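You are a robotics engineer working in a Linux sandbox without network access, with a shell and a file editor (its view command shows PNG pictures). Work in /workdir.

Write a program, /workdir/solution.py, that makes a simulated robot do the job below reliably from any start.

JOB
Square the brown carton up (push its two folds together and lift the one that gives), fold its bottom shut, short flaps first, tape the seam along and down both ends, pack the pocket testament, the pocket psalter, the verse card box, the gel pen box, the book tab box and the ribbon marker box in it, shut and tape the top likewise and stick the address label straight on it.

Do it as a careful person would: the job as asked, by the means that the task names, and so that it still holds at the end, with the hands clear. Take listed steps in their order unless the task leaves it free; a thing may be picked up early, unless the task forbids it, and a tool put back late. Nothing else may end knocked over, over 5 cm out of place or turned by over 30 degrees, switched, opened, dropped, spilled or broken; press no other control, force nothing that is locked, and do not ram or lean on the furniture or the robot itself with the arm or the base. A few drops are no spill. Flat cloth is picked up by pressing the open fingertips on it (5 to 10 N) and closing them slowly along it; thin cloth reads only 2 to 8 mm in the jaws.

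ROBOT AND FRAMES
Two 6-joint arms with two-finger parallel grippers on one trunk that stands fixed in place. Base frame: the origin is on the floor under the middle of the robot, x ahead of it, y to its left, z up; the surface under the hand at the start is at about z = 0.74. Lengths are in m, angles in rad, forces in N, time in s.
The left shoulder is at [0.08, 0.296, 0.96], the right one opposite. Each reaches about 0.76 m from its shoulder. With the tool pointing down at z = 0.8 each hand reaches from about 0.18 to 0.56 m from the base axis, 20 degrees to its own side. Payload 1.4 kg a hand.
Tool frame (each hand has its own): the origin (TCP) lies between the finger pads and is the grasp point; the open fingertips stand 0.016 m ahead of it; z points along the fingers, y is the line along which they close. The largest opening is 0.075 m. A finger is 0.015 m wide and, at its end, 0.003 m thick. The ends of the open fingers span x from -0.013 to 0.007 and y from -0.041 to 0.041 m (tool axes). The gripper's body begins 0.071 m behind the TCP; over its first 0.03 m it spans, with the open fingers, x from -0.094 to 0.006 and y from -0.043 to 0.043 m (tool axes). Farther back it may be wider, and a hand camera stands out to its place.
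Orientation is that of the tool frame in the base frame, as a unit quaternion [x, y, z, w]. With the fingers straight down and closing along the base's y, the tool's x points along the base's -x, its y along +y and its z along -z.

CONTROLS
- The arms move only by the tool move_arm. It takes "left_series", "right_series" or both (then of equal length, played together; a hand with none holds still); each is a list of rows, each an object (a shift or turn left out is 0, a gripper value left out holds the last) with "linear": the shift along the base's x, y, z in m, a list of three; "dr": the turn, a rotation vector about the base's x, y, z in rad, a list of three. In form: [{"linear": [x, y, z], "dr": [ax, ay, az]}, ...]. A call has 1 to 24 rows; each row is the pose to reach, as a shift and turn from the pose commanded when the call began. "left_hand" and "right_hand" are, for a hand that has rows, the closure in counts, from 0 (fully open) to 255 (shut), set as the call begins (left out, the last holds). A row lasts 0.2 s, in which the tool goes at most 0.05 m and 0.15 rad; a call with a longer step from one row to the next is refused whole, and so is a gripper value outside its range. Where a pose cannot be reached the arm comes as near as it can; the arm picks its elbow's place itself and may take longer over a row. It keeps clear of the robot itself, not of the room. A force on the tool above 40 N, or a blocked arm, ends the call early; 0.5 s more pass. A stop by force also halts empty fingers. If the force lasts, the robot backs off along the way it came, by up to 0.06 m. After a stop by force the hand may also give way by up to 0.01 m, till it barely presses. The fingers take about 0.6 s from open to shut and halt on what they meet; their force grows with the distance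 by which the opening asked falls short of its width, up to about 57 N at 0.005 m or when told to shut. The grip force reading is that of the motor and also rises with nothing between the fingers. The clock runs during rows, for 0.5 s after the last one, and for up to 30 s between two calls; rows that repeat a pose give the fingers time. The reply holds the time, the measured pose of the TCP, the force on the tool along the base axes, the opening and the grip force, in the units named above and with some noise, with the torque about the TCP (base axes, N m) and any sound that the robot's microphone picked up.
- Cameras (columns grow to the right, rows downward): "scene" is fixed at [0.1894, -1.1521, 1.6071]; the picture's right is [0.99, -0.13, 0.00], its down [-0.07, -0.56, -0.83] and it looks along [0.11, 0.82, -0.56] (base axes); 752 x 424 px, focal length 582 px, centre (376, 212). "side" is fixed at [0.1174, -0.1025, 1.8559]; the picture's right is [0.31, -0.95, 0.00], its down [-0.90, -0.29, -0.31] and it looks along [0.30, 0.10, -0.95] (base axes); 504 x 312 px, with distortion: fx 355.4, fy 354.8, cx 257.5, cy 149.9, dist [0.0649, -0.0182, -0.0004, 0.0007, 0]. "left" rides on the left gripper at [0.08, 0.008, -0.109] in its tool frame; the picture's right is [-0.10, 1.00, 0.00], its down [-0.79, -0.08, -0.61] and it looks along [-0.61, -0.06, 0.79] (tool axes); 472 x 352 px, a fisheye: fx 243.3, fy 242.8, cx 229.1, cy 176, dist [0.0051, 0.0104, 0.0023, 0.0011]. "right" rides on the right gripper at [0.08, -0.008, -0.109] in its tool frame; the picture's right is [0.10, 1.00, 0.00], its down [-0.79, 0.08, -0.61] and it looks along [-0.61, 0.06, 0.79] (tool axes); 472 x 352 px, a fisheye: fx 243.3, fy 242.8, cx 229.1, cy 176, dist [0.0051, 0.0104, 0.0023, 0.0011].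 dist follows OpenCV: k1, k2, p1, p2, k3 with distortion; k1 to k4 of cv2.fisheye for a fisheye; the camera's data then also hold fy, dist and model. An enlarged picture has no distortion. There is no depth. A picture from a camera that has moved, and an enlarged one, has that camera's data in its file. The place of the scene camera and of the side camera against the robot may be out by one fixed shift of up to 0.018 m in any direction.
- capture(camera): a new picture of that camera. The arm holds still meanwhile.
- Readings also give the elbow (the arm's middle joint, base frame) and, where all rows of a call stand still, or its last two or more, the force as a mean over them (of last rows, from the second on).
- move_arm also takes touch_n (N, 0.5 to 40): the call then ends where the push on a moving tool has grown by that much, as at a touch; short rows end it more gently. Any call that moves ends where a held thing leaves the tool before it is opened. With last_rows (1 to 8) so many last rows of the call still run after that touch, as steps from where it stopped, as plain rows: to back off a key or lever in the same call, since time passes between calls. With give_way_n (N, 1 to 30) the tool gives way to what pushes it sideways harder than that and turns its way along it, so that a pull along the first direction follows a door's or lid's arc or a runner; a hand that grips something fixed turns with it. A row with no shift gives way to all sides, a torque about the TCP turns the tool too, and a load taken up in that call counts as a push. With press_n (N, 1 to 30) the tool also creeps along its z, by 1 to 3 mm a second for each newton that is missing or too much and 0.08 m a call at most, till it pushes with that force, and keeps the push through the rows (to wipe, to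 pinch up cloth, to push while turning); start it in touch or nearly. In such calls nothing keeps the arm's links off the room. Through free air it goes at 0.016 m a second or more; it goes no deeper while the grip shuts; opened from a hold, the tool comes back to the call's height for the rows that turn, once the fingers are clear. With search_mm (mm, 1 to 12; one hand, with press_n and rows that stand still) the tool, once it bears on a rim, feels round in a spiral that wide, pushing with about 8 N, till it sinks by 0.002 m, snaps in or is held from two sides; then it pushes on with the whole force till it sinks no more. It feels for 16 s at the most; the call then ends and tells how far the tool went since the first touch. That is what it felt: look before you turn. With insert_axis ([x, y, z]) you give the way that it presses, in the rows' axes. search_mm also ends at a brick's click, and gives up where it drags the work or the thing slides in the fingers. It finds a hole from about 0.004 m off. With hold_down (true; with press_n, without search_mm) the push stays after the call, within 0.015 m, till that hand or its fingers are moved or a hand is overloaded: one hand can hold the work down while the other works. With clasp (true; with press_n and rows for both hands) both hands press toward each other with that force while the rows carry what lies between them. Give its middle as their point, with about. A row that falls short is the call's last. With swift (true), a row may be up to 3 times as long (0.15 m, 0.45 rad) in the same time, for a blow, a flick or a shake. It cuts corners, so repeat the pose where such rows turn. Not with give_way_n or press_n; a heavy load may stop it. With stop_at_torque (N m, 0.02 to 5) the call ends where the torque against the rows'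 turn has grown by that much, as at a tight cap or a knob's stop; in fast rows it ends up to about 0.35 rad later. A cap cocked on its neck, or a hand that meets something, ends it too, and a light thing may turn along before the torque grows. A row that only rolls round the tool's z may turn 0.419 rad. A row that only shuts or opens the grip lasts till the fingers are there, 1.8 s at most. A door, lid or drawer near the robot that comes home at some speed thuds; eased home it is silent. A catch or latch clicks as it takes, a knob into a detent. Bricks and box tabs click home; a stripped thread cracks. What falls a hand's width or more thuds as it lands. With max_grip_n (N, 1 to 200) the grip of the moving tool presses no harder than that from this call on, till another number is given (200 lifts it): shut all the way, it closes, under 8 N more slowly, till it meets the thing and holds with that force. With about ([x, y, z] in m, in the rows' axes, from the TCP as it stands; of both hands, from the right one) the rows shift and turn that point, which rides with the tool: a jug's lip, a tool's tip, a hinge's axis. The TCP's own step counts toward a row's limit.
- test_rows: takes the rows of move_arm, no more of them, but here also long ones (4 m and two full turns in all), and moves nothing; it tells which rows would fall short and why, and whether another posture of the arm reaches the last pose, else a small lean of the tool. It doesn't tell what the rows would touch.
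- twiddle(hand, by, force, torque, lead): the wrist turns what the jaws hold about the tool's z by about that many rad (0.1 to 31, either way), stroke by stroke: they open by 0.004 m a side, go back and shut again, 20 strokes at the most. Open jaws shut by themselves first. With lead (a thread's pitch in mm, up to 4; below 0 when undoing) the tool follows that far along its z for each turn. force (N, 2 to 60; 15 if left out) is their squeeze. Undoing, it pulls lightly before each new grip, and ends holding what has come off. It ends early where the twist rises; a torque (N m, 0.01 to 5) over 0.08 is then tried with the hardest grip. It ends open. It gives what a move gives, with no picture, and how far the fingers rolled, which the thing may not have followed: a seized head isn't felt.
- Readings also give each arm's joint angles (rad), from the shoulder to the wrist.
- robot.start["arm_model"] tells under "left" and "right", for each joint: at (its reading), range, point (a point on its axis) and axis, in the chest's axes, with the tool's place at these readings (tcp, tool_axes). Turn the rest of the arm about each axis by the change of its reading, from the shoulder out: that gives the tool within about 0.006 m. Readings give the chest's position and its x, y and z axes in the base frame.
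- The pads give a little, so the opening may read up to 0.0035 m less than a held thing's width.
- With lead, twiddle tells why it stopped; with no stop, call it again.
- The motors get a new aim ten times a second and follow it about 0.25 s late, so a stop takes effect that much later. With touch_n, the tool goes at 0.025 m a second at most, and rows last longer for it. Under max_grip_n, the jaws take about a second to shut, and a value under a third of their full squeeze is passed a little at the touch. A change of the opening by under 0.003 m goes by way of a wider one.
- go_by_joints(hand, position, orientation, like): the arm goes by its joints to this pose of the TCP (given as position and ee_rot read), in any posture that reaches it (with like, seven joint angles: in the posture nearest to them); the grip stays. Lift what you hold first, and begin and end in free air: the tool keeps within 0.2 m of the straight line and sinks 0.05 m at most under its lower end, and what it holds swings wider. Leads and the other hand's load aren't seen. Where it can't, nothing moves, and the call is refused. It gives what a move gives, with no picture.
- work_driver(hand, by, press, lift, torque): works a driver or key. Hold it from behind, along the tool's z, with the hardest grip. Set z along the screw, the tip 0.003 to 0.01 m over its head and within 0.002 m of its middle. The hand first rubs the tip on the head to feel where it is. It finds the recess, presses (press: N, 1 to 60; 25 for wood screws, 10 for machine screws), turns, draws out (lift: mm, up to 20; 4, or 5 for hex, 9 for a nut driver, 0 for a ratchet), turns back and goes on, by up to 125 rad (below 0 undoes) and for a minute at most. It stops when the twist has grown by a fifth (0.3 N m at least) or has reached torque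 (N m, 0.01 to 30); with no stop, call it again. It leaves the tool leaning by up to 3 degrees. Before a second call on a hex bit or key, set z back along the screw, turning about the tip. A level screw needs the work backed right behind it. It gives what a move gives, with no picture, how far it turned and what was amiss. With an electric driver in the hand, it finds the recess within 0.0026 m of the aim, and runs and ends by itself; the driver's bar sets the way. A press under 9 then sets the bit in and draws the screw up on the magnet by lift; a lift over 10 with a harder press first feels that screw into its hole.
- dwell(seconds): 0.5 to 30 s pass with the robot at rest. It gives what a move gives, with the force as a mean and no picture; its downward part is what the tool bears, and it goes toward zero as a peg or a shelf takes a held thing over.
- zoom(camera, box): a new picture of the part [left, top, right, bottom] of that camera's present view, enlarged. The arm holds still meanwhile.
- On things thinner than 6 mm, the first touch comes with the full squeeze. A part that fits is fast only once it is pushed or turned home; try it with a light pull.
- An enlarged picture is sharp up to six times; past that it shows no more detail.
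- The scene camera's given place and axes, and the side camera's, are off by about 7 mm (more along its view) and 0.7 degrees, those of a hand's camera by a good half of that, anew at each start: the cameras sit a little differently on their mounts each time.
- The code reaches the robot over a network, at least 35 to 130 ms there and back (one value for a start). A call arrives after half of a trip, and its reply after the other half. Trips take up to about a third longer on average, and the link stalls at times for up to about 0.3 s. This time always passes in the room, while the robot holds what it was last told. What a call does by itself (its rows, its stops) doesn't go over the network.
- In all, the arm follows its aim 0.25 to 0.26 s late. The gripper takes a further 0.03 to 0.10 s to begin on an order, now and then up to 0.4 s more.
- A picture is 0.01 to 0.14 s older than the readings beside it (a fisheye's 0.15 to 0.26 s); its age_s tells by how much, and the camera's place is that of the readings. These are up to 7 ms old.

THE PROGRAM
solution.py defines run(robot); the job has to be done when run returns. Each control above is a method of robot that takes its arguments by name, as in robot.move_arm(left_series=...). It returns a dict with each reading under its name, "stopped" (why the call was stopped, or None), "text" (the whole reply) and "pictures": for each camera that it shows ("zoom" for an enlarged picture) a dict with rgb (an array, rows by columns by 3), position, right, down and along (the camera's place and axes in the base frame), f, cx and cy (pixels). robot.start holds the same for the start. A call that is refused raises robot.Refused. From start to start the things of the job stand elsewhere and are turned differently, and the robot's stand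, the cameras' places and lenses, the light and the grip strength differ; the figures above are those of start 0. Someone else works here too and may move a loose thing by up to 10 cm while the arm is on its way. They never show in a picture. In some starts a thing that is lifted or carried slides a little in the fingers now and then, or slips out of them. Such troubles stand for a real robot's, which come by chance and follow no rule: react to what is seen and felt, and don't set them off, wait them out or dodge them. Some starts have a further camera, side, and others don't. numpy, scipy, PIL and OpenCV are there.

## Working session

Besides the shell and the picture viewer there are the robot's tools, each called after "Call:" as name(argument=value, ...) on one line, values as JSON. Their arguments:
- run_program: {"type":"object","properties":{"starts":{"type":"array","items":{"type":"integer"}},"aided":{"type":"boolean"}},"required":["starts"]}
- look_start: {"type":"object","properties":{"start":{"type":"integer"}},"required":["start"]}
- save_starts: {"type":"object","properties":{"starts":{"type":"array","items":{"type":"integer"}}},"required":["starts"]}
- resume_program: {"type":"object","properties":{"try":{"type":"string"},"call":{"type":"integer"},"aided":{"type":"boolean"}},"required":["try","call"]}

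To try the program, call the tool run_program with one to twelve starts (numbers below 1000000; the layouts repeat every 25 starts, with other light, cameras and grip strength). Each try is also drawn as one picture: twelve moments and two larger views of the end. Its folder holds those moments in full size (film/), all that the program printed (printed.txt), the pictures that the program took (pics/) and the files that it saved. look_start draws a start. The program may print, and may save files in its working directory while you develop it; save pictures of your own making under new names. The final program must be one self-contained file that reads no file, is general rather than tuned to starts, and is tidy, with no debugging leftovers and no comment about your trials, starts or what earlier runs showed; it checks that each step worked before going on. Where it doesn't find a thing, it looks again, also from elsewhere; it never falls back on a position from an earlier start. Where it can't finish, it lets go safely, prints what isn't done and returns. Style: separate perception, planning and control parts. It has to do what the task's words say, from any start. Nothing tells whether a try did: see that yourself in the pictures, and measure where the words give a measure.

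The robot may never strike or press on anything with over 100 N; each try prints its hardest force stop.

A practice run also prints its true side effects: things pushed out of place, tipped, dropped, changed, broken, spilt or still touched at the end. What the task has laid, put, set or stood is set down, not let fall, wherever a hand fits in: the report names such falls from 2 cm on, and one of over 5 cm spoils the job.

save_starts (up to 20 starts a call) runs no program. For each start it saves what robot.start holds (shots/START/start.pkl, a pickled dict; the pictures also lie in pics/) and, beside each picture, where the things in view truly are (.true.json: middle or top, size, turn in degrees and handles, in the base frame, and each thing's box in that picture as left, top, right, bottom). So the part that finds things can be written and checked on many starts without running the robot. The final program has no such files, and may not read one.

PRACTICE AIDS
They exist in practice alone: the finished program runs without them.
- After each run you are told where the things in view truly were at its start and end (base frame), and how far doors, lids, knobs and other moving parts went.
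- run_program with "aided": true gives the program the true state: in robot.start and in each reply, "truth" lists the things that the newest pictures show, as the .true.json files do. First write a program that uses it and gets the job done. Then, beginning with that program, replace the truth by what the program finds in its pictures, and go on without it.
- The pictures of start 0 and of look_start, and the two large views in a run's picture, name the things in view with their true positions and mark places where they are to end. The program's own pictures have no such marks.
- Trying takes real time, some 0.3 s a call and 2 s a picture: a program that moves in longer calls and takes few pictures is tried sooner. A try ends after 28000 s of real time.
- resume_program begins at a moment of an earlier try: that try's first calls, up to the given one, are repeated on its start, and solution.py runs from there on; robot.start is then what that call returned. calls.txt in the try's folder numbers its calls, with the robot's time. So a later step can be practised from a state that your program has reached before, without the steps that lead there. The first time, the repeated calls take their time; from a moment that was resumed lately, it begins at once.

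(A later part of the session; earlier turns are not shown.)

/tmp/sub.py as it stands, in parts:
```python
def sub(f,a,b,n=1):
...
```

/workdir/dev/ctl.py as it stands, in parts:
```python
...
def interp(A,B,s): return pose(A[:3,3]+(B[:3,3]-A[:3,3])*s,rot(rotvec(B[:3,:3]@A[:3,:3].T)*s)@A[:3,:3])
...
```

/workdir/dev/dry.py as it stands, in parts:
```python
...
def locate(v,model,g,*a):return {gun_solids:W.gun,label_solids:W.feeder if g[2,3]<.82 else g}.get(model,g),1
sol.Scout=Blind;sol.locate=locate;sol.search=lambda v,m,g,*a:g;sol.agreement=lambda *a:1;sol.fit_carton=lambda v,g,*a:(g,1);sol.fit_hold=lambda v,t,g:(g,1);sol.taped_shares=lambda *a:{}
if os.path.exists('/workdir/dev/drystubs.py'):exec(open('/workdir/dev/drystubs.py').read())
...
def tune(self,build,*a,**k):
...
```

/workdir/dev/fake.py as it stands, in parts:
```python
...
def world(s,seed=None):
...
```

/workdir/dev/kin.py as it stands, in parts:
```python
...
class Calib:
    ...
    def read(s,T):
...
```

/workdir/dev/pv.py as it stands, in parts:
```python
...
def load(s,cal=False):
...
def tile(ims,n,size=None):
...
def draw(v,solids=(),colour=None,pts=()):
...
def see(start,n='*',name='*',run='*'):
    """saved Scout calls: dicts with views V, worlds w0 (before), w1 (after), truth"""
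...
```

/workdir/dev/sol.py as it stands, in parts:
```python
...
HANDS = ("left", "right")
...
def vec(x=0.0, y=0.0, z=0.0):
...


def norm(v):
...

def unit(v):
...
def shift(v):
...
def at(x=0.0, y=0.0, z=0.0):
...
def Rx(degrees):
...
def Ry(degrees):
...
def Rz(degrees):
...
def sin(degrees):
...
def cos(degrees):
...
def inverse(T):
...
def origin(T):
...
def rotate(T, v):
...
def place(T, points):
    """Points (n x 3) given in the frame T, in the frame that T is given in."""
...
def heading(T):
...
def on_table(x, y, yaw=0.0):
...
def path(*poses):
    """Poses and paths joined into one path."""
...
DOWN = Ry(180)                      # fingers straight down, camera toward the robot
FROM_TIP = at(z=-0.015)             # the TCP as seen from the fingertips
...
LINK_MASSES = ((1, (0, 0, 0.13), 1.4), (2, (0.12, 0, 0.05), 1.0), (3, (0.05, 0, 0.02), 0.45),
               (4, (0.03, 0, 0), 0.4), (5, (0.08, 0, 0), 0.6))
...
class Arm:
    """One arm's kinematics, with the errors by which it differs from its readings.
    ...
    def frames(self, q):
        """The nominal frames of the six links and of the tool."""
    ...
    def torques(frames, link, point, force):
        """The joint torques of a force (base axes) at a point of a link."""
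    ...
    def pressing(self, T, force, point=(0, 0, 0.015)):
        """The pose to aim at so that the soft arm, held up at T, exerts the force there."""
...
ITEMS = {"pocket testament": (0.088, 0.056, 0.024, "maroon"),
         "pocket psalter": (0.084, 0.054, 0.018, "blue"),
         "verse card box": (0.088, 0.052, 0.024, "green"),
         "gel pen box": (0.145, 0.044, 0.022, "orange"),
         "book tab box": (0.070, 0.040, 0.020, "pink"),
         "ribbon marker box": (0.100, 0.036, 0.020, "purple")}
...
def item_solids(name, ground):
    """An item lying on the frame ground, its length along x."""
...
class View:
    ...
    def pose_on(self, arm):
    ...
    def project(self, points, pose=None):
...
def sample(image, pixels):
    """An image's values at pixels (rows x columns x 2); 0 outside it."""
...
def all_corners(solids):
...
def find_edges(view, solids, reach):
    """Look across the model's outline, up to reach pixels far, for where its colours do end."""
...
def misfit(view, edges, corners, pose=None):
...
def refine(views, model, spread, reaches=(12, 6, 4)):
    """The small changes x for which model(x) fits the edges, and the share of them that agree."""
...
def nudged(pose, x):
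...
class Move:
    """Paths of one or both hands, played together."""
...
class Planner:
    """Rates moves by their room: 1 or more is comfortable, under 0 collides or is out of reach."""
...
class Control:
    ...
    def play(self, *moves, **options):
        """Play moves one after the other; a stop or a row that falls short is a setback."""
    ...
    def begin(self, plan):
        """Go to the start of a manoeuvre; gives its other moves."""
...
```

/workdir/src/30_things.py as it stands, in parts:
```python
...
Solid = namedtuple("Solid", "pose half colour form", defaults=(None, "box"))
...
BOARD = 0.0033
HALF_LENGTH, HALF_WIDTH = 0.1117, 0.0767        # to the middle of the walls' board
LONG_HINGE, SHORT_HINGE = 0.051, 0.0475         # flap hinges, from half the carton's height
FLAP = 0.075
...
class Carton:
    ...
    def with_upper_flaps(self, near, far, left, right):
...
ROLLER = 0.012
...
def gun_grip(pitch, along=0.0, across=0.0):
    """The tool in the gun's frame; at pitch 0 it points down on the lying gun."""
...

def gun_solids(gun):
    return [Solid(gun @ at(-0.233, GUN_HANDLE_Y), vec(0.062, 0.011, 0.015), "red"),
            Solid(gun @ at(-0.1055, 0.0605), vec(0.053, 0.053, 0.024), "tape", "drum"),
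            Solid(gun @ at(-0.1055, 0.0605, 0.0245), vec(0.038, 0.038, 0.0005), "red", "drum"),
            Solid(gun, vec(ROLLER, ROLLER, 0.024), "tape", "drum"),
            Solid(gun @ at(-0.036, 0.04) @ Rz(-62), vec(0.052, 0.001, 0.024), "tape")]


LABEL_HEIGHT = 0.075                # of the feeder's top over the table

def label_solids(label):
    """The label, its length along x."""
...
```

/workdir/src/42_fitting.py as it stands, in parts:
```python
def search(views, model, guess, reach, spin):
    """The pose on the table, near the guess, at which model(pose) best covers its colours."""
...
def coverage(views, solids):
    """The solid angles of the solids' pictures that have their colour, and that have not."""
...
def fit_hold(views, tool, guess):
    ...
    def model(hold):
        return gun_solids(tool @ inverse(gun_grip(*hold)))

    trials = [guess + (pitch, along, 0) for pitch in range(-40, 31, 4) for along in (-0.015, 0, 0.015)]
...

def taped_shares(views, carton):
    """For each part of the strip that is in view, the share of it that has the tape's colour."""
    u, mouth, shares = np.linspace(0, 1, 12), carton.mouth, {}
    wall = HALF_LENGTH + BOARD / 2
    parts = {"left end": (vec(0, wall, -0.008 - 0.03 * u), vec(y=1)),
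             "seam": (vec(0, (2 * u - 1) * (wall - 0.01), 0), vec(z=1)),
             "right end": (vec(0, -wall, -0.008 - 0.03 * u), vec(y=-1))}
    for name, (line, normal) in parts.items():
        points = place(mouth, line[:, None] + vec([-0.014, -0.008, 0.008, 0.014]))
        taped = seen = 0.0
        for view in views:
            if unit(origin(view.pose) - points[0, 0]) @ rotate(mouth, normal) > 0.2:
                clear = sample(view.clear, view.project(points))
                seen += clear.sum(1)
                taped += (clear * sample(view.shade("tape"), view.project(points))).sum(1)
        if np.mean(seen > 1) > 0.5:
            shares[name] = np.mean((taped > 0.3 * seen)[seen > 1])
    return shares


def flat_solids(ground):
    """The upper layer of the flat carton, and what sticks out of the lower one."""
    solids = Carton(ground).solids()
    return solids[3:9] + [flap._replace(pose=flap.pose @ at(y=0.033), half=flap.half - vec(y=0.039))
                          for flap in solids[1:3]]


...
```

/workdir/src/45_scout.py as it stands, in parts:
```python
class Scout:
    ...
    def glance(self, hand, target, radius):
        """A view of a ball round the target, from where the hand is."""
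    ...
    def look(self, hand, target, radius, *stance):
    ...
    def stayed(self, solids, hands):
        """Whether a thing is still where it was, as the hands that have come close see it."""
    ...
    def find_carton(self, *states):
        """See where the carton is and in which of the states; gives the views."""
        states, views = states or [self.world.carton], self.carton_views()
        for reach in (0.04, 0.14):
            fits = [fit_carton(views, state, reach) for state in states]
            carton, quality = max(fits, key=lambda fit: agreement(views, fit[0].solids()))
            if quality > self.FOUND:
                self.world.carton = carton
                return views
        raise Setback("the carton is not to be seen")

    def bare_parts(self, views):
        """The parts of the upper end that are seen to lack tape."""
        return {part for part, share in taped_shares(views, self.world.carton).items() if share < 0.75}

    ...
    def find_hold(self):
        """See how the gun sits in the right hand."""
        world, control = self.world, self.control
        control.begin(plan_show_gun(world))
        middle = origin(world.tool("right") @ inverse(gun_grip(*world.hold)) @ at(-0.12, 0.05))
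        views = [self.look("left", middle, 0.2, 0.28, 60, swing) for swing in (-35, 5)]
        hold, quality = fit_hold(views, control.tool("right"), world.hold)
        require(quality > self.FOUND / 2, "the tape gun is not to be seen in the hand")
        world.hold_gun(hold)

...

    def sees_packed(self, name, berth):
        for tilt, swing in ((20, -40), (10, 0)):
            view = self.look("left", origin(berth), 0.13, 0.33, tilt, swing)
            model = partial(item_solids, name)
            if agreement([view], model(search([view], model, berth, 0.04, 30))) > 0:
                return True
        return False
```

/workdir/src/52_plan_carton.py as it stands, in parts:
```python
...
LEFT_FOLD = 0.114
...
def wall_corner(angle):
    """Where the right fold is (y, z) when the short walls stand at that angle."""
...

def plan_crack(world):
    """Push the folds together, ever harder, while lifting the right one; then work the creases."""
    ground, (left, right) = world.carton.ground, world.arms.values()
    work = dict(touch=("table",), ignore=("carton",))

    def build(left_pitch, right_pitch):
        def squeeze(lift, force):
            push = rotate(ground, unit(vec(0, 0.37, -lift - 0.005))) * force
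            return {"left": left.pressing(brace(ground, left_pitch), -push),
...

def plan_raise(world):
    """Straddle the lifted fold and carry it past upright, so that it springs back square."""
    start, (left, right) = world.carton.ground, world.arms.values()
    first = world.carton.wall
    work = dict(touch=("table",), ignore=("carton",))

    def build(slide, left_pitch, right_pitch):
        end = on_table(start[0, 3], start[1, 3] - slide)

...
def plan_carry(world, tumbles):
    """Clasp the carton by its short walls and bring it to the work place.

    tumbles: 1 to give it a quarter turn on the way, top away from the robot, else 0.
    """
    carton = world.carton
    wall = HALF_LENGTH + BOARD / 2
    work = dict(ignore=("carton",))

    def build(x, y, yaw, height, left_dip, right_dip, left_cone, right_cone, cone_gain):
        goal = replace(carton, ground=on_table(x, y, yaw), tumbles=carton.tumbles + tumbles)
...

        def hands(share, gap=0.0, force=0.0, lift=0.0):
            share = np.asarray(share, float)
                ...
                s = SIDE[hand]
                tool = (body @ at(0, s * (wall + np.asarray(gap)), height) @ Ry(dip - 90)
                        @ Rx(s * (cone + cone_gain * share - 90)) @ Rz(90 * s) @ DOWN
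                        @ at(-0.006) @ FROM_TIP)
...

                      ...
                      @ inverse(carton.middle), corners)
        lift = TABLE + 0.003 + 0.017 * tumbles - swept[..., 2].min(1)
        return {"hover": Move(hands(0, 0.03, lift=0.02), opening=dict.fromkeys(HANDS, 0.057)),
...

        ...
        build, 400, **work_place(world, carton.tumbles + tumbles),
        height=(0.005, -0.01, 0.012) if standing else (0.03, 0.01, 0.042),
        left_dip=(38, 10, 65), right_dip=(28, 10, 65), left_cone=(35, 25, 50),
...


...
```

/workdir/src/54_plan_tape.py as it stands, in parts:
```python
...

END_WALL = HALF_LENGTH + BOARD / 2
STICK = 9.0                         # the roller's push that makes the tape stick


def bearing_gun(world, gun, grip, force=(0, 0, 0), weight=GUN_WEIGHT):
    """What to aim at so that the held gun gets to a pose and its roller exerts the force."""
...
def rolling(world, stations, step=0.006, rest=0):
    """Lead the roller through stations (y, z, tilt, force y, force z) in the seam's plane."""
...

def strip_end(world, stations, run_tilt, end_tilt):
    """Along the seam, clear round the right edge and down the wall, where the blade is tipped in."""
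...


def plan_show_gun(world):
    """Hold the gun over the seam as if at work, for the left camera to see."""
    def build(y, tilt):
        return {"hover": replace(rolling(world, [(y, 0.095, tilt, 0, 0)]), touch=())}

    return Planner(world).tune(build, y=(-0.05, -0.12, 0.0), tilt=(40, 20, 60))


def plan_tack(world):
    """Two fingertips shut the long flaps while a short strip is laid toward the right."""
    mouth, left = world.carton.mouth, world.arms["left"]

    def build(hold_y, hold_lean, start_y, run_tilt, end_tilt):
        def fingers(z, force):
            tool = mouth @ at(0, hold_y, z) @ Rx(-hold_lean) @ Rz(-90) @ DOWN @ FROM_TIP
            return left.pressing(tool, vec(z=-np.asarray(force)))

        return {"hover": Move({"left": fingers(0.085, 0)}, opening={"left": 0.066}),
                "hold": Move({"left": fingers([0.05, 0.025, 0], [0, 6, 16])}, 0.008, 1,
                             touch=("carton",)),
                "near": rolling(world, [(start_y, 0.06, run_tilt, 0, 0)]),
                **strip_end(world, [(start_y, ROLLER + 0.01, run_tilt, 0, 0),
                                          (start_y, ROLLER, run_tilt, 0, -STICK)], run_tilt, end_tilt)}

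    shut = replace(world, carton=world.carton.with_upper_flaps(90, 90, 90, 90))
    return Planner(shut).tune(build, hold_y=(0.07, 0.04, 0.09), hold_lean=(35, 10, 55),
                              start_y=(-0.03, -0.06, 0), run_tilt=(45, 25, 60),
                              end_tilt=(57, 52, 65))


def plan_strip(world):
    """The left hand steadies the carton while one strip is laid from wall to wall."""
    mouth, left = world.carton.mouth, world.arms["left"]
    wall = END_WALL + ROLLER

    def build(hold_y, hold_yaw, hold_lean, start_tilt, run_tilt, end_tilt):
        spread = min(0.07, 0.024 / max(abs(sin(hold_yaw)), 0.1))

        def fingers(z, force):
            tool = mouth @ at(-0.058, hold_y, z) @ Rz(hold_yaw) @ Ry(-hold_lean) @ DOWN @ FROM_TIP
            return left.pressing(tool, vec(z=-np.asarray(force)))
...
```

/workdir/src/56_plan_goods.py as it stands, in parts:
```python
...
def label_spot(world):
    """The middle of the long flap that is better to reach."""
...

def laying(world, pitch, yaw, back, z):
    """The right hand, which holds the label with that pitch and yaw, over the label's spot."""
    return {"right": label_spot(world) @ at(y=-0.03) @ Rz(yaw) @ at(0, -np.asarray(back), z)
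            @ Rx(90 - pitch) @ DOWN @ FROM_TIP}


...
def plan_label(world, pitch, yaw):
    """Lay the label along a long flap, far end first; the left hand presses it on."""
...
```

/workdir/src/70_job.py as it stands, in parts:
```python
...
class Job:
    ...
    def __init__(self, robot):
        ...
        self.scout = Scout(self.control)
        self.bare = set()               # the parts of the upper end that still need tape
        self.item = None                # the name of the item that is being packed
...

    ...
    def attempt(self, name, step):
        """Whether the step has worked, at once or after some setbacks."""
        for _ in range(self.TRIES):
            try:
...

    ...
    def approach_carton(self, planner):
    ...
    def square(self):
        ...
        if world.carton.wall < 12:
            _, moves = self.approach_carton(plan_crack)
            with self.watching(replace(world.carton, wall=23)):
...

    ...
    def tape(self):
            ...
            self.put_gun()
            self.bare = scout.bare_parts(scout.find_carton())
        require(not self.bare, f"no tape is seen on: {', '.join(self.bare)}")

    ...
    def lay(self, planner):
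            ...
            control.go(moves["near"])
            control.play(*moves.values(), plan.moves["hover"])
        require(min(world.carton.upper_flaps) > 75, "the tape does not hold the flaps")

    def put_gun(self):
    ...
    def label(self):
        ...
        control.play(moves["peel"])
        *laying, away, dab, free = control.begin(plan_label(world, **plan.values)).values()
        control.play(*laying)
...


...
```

```bash
cd /workdir; tools/log 'plan (peel|label)' 115 | cut -c1-110; cat > /tmp/b.py <<'E'
from pv import *
ims=[]
for s in(115,111):
  for d in list(see(s,name='sees_packed'))[:3]:
    n,b=d['args'];v=d['V'][0 if s==115 else -1];ims+=[draw(v,item_solids(n,b),ITEMS[n][3])]
tile(ims,6,266)
E
tools/py /tmp/b.py
```

```text
 plan peel .64 1.7s pitch=48 yaw=0 enter:r.free[0]=0.64(body/stand)
 plan peel .80 1.7s pitch=47.5 yaw=9.93 enter:r.free[0]=0.80(body/stand)
 plan label .98 .0s lean=45 forward=0 
```

View /workdir/view/a.png

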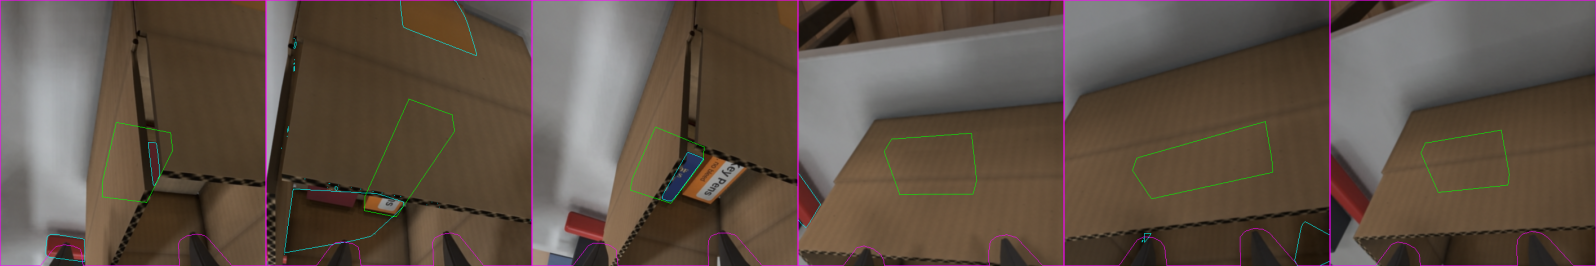

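```bash
cd /workdir; cat > /tmp/b.py <<'E'
from pv import *
u=np.linspace(0,1,12);wall=HALF_LENGTH+BOARD/2
parts={"L":(vec(0,wall,-.008-.03*u),vec(y=1)),"S":(vec(0,(2*u-1)*(wall-.01),0),vec(z=1)),"R":(vec(0,-wall,-.008-.03*u),vec(y=-1))}
X=np.arange(-.05,.0501,.002)
for s,ns in((115,(172,212,245,270,509,607)),(111,(239,263))):
  for n in ns:
    d=next(see(s,n));M=d['w1'].carton.mouth;o=[]
    for v in d['V']:
      for k,(line,nm) in parts.items():
        P=place(M,line[:,None]+vec(X));f=unit(origin(v.pose)-P[0,25])@rotate(M,nm)
        if f<.2 or(k=='S' and n in(172,509)):continue
        L=np.log(sample(v.rgb,v.project(P))+4);L=np.concatenate([-np.diff(L),.3*L[...,:1]],-1)
        C=[np.minimum(norm(L[:,c-10:c-6].mean(1)-L[:,c-18:c-14].mean(1)),norm(L[:,c+7:c+11].mean(1)-L[:,c+15:c+19].mean(1))) for c in range(18,33)]
        c=np.max(C,0)*100;o.append(f"{k}{f:.1f}:"+(','.join('%d'%x for x in c) if k=='S' else '%d-%d'%(c.min(),c.max())))
    print(s,n,*o)
E
tools/py /tmp/b.py
```

```text
115 172 L0.3:1-2 R0.5:0-2
115 212 L0.3:1-2 S0.5:48,48,48,48,46,0,0,0,1,0,1,1 L0.8:1-2 S0.3:36,38,39,40,34,1,1,0,1,0,0,0
115 245 L0.4:8-14 S0.5:46,46,44,46,44,45,44,43,43,40,43,40 L0.8:37-47 S0.3:38,36,37,38,38,39,39,40,41,43,44,47
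115 270 L0.4:8-11 S0.5:44,45,46,45,45,44,43,42,41,42,44,42 S0.7:54,54,54,54,54,53,52,52,51,51,49,55 R0.4:8-12
115 509 L0.3:1-8 R0.5:0-3
115 607 L0.3:6-9 S0.5:47,45,45,45,45,45,44,44,44,42,42,42 S0.7:53,53,54,52,52,50,50,49,48,47,46,25 R0.4:12-15
111 239 L0.4:9-16 S0.5:43,43,43,43,32,1,1,45,45,44,43,44 L0.8:36-51 S0.3:37,37,38,40,13,1,4,42,45,44,44,45
111 263 L0.5:10-18 S0.5:43,43,44,44,26,1,1,44,44,44,43,44 S0.7:51,51,50,49,45,1,1,47,48,48,46,55 R0.3:8-11
```

```bash
cd /workdir
python3 - <<'E'
import sys;sys.path.insert(0,'tools')
from sub import sub
def cut(f,a,b,new):
    s=open('src/'+f).read();i=s.index(a);j=s.index(b,i) if b else len(s);open('src/'+f,'w').write(s[:i]+new+s[j:])
open('tools/sub.py','a').write('''def cut(f,a,b,new):
    f=f if '/' in f else '/workdir/src/'+f
    s=open(f).read();i=s.index(a);j=s.index(b,i) if b else len(s);open(f,'w').write(s[:i]+new+s[j:])
''')
cut('42_fitting.py','def taped_shares','def flat_solids','''def taped_shares(views, carton):
    """For each part of the strip in view, the share of its length at which tape is seen.

    The glossy tape has no fixed colour, but at both its edges it differs from the card.
    """
    u, mouth, shares = np.linspace(0, 1, 14), carton.mouth, {}
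    parts = {"left end": (vec(0, END_WALL, -0.008 - 0.035 * u), vec(y=1)),
             "seam": (vec(0, (2 * u - 1) * (END_WALL - 0.009), 0), vec(z=1)),
             "right end": (vec(0, -END_WALL, -0.008 - 0.035 * u), vec(y=-1))}
    for name, (line, normal) in parts.items():
        points, taped = place(mouth, line[:, None] + vec(np.linspace(-0.05, 0.05, 51))), []
        for view in views:
            if unit(origin(view.pose) - points.mean((0, 1))) @ rotate(mouth, normal) > 0.4:
                tone = np.log(cv2.blur(sample(view.rgb, view.project(points)), (3, 1)) + 4)
                tone = np.concatenate([np.diff(tone), 0.3 * tone[..., :1]], -1)
                edge = norm(tone[:, 7:] - tone[:, :-7]) > 0.06
                taped.append((edge[:, 24:] & edge[:, :-24]).any(1))
        if taped:
            shares[name] = np.any(taped, 0).mean()
    return shares


''')
sub('54_plan_tape.py','END_WALL = HALF_LENGTH + BOARD / 2\n','')
sub('30_things.py','LONG_HINGE, SHORT','END_WALL = HALF_LENGTH + BOARD / 2\nLONG_HINGE, SHORT')
sub('42_fitting.py','''        return gun_solids(tool @ inverse(gun_grip(*hold)))
''','''        return gun_solids(tool @ inverse(gun_grip(*hold)), "card")      # gloss makes the roll pale
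''')
sub('30_things.py','def gun_solids(gun):','def gun_solids(gun, tape="tape"):')
cut('30_things.py','            Solid(gun @ at(-0.1055, 0.0605), ','LABEL_HEIGHT = ','''            Solid(gun @ at(-0.1055, 0.0605), vec(0.053, 0.053, 0.024), tape, "drum"),
            Solid(gun @ at(-0.1055, 0.0605, 0.0245), vec(0.038, 0.038, 0.0005), "red", "drum"),
            Solid(gun, vec(ROLLER, ROLLER, 0.024), tape, "drum"),
            Solid(gun @ at(-0.036, 0.04) @ Rz(-62), vec(0.052, 0.001, 0.024), tape)]


''')
# ---- tape plans
sub('54_plan_tape.py','STICK = 9.0  ','STICK = 11.0 ')
cut('54_plan_tape.py','def strip_end',None,'''def plan_show_gun(world):
    """Hold the gun over the carton, its open side toward the left camera."""
    def build(y, yaw, tilt):
        gun = world.carton.mouth @ at(0, y, 0.1) @ Rz(yaw) @ Ry(90) @ Rz(tilt)
        return {"hover": Move({"right": bearing_gun(world, gun, gun_grip(*world.hold))})}

    return Planner(world).tune(build, y=(-0.03, -0.14, 0.04), yaw=(55, 40, 70), tilt=(25, 0, 50))


def run_out(stations, run_tilt):
    """The stations, and on along the seam and over its right end."""
    return stations + [(0.005 - END_WALL, ROLLER, run_tilt, 0, -STICK - 1),
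                       (-END_WALL - ROLLER, ROLLER, END_TILT, 0, -2),
                       (-END_WALL - ROLLER - 0.016, ROLLER - 0.004, END_TILT, 0, 0)]


def plan_tack(world):
    """Two fingertips shut the long flaps while a short strip is laid toward the right."""
    mouth, left = world.carton.mouth, world.arms["left"]

    def build(hold_y, hold_lean, start_y, run_tilt):
        def fingers(z, force):
            tool = mouth @ at(0, hold_y, z) @ Rx(-hold_lean) @ Rz(-90) @ DOWN @ FROM_TIP
            return left.pressing(tool, vec(z=-np.asarray(force)))

        stations = [(start_y, ROLLER + 0.01, run_tilt, 0, 0), (start_y, ROLLER, run_tilt, 0, -STICK - 1)]
        return {"hover": Move({"left": fingers(0.085, 0)}, opening={"left": 0.066}),
                "hold": Move({"left": fingers([0.05, 0.025, 0], [0, 6, 16])}, 0.008, 1, touch=("carton",)),
                "near": rolling(world, [(start_y, 0.06, run_tilt, 0, 0)]),
                "lay": rolling(world, run_out(stations, run_tilt))}

    shut = replace(world, carton=world.carton.with_upper_flaps(90, 90, 90, 90))
    return Planner(shut).tune(build, hold_y=(0.07, 0.04, 0.09), hold_lean=(35, 10, 55),
                              start_y=(-0.03, -0.06, 0), run_tilt=(45, 25, 60))


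def plan_strip(world):
    """The left hand steadies the carton while a strip is laid up the left wall and along the seam."""
    mouth, left = world.carton.mouth, world.arms["left"]
    wall = END_WALL + ROLLER

    def build(hold_y, hold_yaw, hold_lean, start_tilt, run_tilt):
        spread = min(0.07, 0.024 / max(abs(sin(hold_yaw)), 0.1))

        def fingers(z, force):
            tool = mouth @ at(-0.058, hold_y, z) @ Rz(hold_yaw) @ Ry(-hold_lean) @ DOWN @ FROM_TIP
            return left.pressing(tool, vec(z=-np.asarray(force)))

        stations = [(END_WALL - 0.03, ROLLER, start_tilt + 8, 0, -STICK - 2)]
        return {"hover": Move({"left": fingers(0.04, 0)}, opening={"left": spread}),
                "hold": Move({"left": fingers([0.01, 0], [0, 21])}, 0.008, 1, touch=("carton",)),
                "near": rolling(world, [(0, 0.05, run_tilt, 0, 0), (wall + 0.02, 0.035, start_tilt + 10, 0, 0),
                                        (wall + 0.02, -0.046, start_tilt, 0, 0)], 0.02),
                "set": rolling(world, [(wall, -0.046, start_tilt, -6.5, 0)], rest=2),
                "up": rolling(world, [(wall, -0.008, start_tilt, -6.5, 0)]),
                "crest": rolling(world, [(wall, 0.002, start_tilt, -2, 0),
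                                         (wall, ROLLER + 0.008, start_tilt, 0, 0),
                                         (END_WALL - 0.006, ROLLER + 0.008, start_tilt, 0, 0),
                                         (END_WALL - 0.006, ROLLER, start_tilt, 0, -STICK - 2)], rest=1),
                "lay": rolling(world, run_out(stations, run_tilt))}

    return Planner(world).tune(build, hold_y=(0.065, -0.02, 0.075), hold_yaw=(-30, -60, 10),
                               hold_lean=(70, 35, 72), start_tilt=(10, 5, 13), run_tilt=(45, 25, 60))


def plan_strip_end(world):
    """The left hand backs the carton up while the strip is led down the right wall and cut."""
    mouth, left = world.carton.mouth, world.arms["left"]
    wall = -END_WALL - ROLLER

    def build(lean, depth, tilt):
        def fingers(gap, force, lift=0.0):
            tool = (mouth @ at(0, END_WALL + gap, lift - depth) @ Rx(-lean) @ Rz(90) @ DOWN
                    @ at(0.004) @ FROM_TIP)
            return left.pressing(tool, rotate(mouth, vec(y=-force)))

        def both(gap, z, tilt, force, step=0.006, rest=1):
            move = rolling(world, [(wall - gap, z, tilt, force, 0)], step, rest)
            return replace(move, paths={**move.paths, "left": fingers(gap / 2, force)})

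        return {"hover": Move({"left": fingers(0.025, 0, 0.01)}, opening={"left": 0.07}),
                "round": both(0.014, -0.016, tilt, 0, 0.008, 0),
                "meet": both(0, -0.016, tilt, STICK - 1),
                "down": both(0, -0.055, tilt, STICK - 1),
                "cut": both(0, -0.058, 32, 5, 0.012),
                "off": both(0.03, -0.05, 35, 0, 0.015, 0),
                "up": rolling(world, [(wall - 0.025, 0.03, 45, 0, 0)], 0.02)}

    return Planner(world).tune(build, lean=(55, 40, 75), depth=(0.03, 0.018, 0.04), tilt=(END_TILT, 52, 65))
''')
sub('54_plan_tape.py','''makes the tape stick
''','''makes the tape stick
END_TILT = 57                       # of the gun, such that the blade stays off the right wall
''')
sub('70_job.py','''            control.play(*moves.values(), plan.moves["hover"])
''','''            control.play(*moves.values(), plan.moves["hover"])
            control.play(*control.begin(plan_strip_end(world)).values())
''')
sub('70_job.py','''            self.bare = scout.bare_parts(scout.find_carton())
''','''            views = scout.find_carton()
            views.append(scout.look("right", origin(world.carton.mouth @ at(y=-END_WALL)), 0.12, 0.3, 58, 42))
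            self.bare = scout.bare_parts(views) - {"left end"}
''')
sub('45_scout.py','if share < 0.75}','if share < 0.9}')
sub('45_scout.py','0.2, 0.28, 60, swing) for swing in (-35, 5)]','0.22, 0.3, tilt, swing) for tilt, swing in ((60, -30), (70, 10))]')
# ---- crack
cut('52_plan_carton.py','def plan_crack','def plan_raise','''def plan_crack(world, most):
    """Push the folds together with up to that force while lifting the right one; then work the creases."""
    ground, (left, right) = world.carton.ground, world.arms.values()
    work = dict(touch=("table",), ignore=("carton",))

    def build(left_pitch, right_pitch, left_x, right_x):
        on_left, on_right = partial(brace, ground @ at(left_x), left_pitch), partial(prop, ground @ at(right_x))

        def squeeze(lift, force):
            push = rotate(ground, unit(vec(left_x - right_x, 0.37, -lift - 0.005))) * force
            return {"left": left.pressing(on_left(), -push),
                    "right": right.pressing(on_right(-0.256, 0.004 + lift, -5, right_pitch), push)}

        angle = np.r_[15:76:5, 70:29:-10]
        force = np.r_[np.interp(angle[:13], [15, 30, 50], [18, 12, 5]), [1] * 5]
        y, z = wall_corner(angle)
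        push = rotate(ground, unit(vec(left_x - right_x, LEFT_FOLD - y, 0.003 - z))) * force[:, None]
        share = (angle - 15) / 75
        arc = on_right(y - 0.001, z, -5 - 10 * share, right_pitch + (12 - right_pitch / 2) * share,
                       0.004 - 0.002 * share)
        return {"hover": Move({"left": on_left(0.125, 0.05), "right": on_right(-0.27, 0.05, -5, right_pitch)},
                              opening=dict.fromkeys(HANDS, 0.0)),
                "lower": Move({"left": on_left(z=0.012), "right": on_right(-0.27, 0.004, -5, right_pitch)},
                              0.02, **work),
                "brace": Move({"left": on_left(z=-0.0005)}, 0.004, 1, **work),
                "meet": Move({"right": on_right(-0.253, 0.004, -5, right_pitch)}, 0.005, 1, **work),
                "load": Move(squeeze(0, 6), 0.008, **work),
                "lift": Move(squeeze(0.025, 14), 0.008, **work),
                "crack": Move(squeeze(0.025, most), 0.006, 1, **work),
                "crease": Move({"left": left.pressing(on_left(z=0 * z), -push * (1, 1, 0)),
                                "right": right.pressing(arc, push)}, 0.016, **work),
                "free": Move({"left": on_left([0.118, 0.125], np.array([0.005, 0.05])),
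                              "right": shift(rotate(ground, vec(0, -0.015, [0, 0.05]))) @ arc[-1]}, **work)}

    return Planner(world).tune(build, left_pitch=(0, 0, 20), right_pitch=(0, -10, 20),
                               left_x=(0, -0.03, 0.025), right_x=(0, -0.03, 0.025))


''')
sub('70_job.py','self.approach_carton(plan_crack)','self.approach_carton(partial(plan_crack, most=min(26 + 4 * self.setbacks, 34)))')
sub('70_job.py','for _ in range(self.TRIES):','for self.setbacks in range(self.TRIES):')
sub('70_job.py','''        self.bare = set() ''','''        self.setbacks = 0               # in the present step
        self.views = []                 # of the carton, after the latest work on it
        self.bare = set() ''')
# ---- carry
sub('52_plan_carton.py','''    wall = HALF_LENGTH + BOARD / 2
''','''    stagger = 0.012 * (carton.tumbles == 0)     # so that the clasp presses the open tube square, not flat
''')
sub('52_plan_carton.py','''at(0, s * (wall + np.asarray(gap)), height) @ Ry(dip - 90)
                        @''','''at(0, s * (END_WALL + np.asarray(gap)), height - s * stagger)
                        @ Ry(dip - 90) @''')
sub('52_plan_carton.py','0.017 * tumbles','0.017 * abs(tumbles)')
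sub('52_plan_carton.py','else (0.03, 0.01, 0.042)','else (0.03 - stagger, 0.005, 0.042 - stagger)')
# ---- goods
sub('56_plan_goods.py','''def laying(world, pitch, yaw, back, z):
    """The right hand, which holds the label with that pitch and yaw, over the label's spot."""
    return {"right": label_spot(world) @ at(y=-0.03) @ Rz(yaw) @ at(0, -np.asarray(back), z)
            @ Rx(90 - pitch) @ DOWN @ FROM_TIP}''','''def laying(world, yaw, back, z):
    """The right hand, which holds the label with that yaw, over the label's spot."""
    return {"right": label_spot(world) @ at(0, -0.03 - np.asarray(back), z) @ Rx(-32 / cos(yaw)) @ Rz(yaw)
            @ Rx(90) @ DOWN @ FROM_TIP}''')
sub('56_plan_goods.py','world, pitch, yaw','world, yaw',0)
sub('70_job.py','plan_label(world, **plan.values)).values()','''plan_label(world, plan.values["yaw"])).values()
        scout.stayed(label_solids(world.tool("right") @ at(z=0.04)), ["left", "right"])''')
cut('45_scout.py','    def sees_packed',None,'''    def sees_packed(self, name, berth):
        """Whether the left hand, from over the carton, sees the item in it."""
        views, model = [self.glance("left", origin(berth), 0.13)], partial(item_solids, name)
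        right, wrong = coverage(views, model(search(views, model, berth, 0.04, 30)))
        return right > 0.5 * wrong
''')
sub('45_scout.py','''                if quality > self.FOUND:
                    self.world.items[name] = ground
''','''                right, wrong = coverage(views, item_solids(name, ground))
                if quality > self.FOUND or (quality > 0.1 and right > 2 * wrong):
                    self.world.items[name] = ground
''')
E
cat > /tmp/b.py <<'E'
from pv import *
ims=[]
for s in(104,111,118,103):
  d=next(see(s,name='overview'));n='gel pen box';T=d['truth'][n];G=d['S']@on_table(*T['centre'][:2],T['yaw']+90)
  g,q=locate(d['V'][:2],partial(item_solids,n),on_table(.48,.28),.3,90);print(s,(origin(g)-origin(G))*1e3,heading(g)-heading(G),q,coverage(d['V'][:2],item_solids(n,g)))
d=next(see(111,350));v=d['V'][0];ims=[draw(v,item_solids(n,d['w1'].items[n]),'orange')]
for k in(353,407):
  d=next(see(111,k));ims+=[draw(d['V'][0],d['args'][0],d['args'][0][0].colour)]
tile(ims,3,400)
E
tools/py /tmp/b.py; sed -i 's/sol.agreement=lambda \*a:1;/sol.coverage=lambda *a:np.array([1,0]);/' dev/dry.py; tools/dryall 3 18 15 11
```

```text
104 [-326.001 -293.036    0.   ] 19.57093547467423 0.0 [0. 0.]
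111 [-0.705 -2.835  0.   ] 180.36719610256677 0.813953488372093 [0.039 0.009]
118 [-5.579  0.83   0.   ] 1.2649139999766703 0.9672131147540983 [0.049 0.006]
103 [-0.117 -2.102  0.   ] -0.12474923637860513 0.9528301886792453 [0.131 0.021]
3 [ 0.32  -0.058] ABABAB
11 [0.487 0.12 ] ABABAB
15 [0.37  0.144] peel3.enter:r.free=-0.10(body/stand) label3.lay:r.work=-0.01(body/carton) ABABAB
18 [ 0.41 -0.04] drag85 drag185 ABABAB
```

View /workdir/view/a.png

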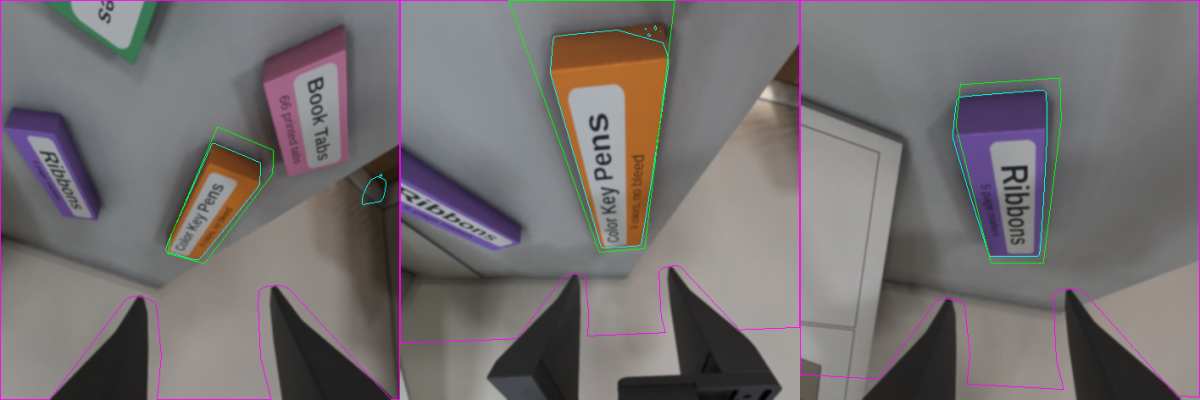

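```bash
cd /workdir; cat > dev/t21.py <<'E'
"""bundle over carton + item views (true poses) to check the left arm's sag model"""
from pv import *
import sol
def data(s):
    if s<100:
        w,D,T=load(s,1);V=[d['v'] for d in D if d['hand']=='left' and d['name']=='cal'];I=[(d['v'],list(ITEMS),T) for d in D if d['name']=='items' or d['name'] in ITEMS]
    else:
        d=next(see(s,name='calibrate'));T=d['truth'];w=d['w1'];V=[v for v in d['V'][2:] if v.hand=='left'];o=next(see(s,name='overview'));I=[(v,list(ITEMS),o['truth']) for v in o['V']];n=None
        for d in see(s,name='[fs][it][na]*[md]'):
            if 'item' in d['f']:n=d['args'][0];I+=[(d['V'][0],[n],d['truth'])]
            elif 'stayed' in d['f'] and n and d['args'][0][0].colour==ITEMS[n][3]:I+=[(d['V'][0],[n],d['truth'])]
    G=lambda t:on_table(*t['centre'][:2],t['yaw']+90);O=[]
    for v in V+[i[0] for i in I]:v.pose=v.pose_on(w.arms['left'])
    for v,m,g in[(v,flat_solids,G(T['brown carton'])) for v in V]+[(v,partial(item_solids,n),G(t[n])) for v,N,t in I for n in N]:
        p=search([v],m,g,.04,8);f=lambda x:m(at(z=x[3])@nudged(p,x));x,q=refine([v],f,[.01,.01,5,.01],(20,10,5))
        if q>.6:O.append((v,find_edges(v,f(x),3),m,g))
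    return O
for s in(111,115,104,118,103,8,11,41):
    O=data(s);sp=np.r_[Arm.ERROR_SPREAD,[.1]*3,[.0005,.0005,.3]*7];ids={}
    L=[sum(Arm.torques(Arm('left').frames(o[0].q),l,c,(0,0,-9.81*m)) for l,c,m in LINK_MASSES) for o in O]
    def res(x,sel=lambda m:1):
        A=Arm('left',x[:18]);r=[]
        for (v,e,m,g),l in zip(O,L):
            k=ids.setdefault(getattr(m,'args',0),len(ids));P=A.tool(v.q,v.sag+np.radians(np.r_[0,x[18:21],0,0])*l)@v.mount@A.camera_twist
            r.append(.3*sel(m)*misfit(v,e,all_corners(m(nudged(g,x[21+3*k:]))),P)*400/max(400,v.focal))
        return np.r_[np.concatenate(r),x/sp]
    f=least_squares(res,0*sp,x_scale=sp,max_nfev=8);f=least_squares(res,f.x,x_scale=sp,loss='cauchy',f_scale=.6,max_nfev=8);sd=np.sqrt(np.diag(np.linalg.inv(f.jac.T@f.jac)))
    print(s,len(O),'med px %.2f'%np.median(np.abs(f.fun[:-42]/.3)),'flex',f.x[18:21],'sd',sd[18:20],'J',np.degrees(f.x[:4]).round(1),(f.x[6:9]*1e3).round(),flush=True)
E
time tools/py dev/t21.py
```

```text
111 32 med px 0.61 flex [-0.063 -0.174 -0.027] sd [0.022 0.055] J [1.  0.1 0.2 3.9] [14.  2.  4.]
115 32 med px 0.45 flex [-0.081 -0.152 -0.029] sd [0.016 0.045] J [-0.  -0.5  0.6 -0.1] [4. 0. 5.]
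104 26 med px 0.53 flex [-0.022 -0.035 -0.02 ] sd [0.027 0.079] J [-1.1 -1.3  0.1 -1.1] [-0. -5. -2.]
118 19 med px 0.67 flex [-0.044 -0.008  0.055] sd [0.028 0.09 ] J [ 0.3 -0.2 -0.3  1.4] [10.  2. -2.]
103 18 med px 0.59 flex [-0.048 -0.184  0.234] sd [0.026 0.149] J [-0.2  0.3 -0.8 -3.9] [-19.   1.  -3.]
8 24 med px 0.59 flex [-0.042 -0.117  0.029] sd [0.027 0.107] J [-0.5 -0.6 -0.5 -3. ] [-11.  -0.   1.]
11 27 med px 0.58 flex [-0.069 -0.234 -0.111] sd [0.024 0.087] J [1.2 0.3 0.1 4.4] [20.  1.  4.]
41 26 med px 0.66 flex [ 0.    -0.078  0.001] sd [0.024 0.117] J [ 0.1 -2.6  0.5 -0.1] [ 4. 11. -5.]
real	1m7.702s
user	1m6.108s
sys	0m0.833s
```

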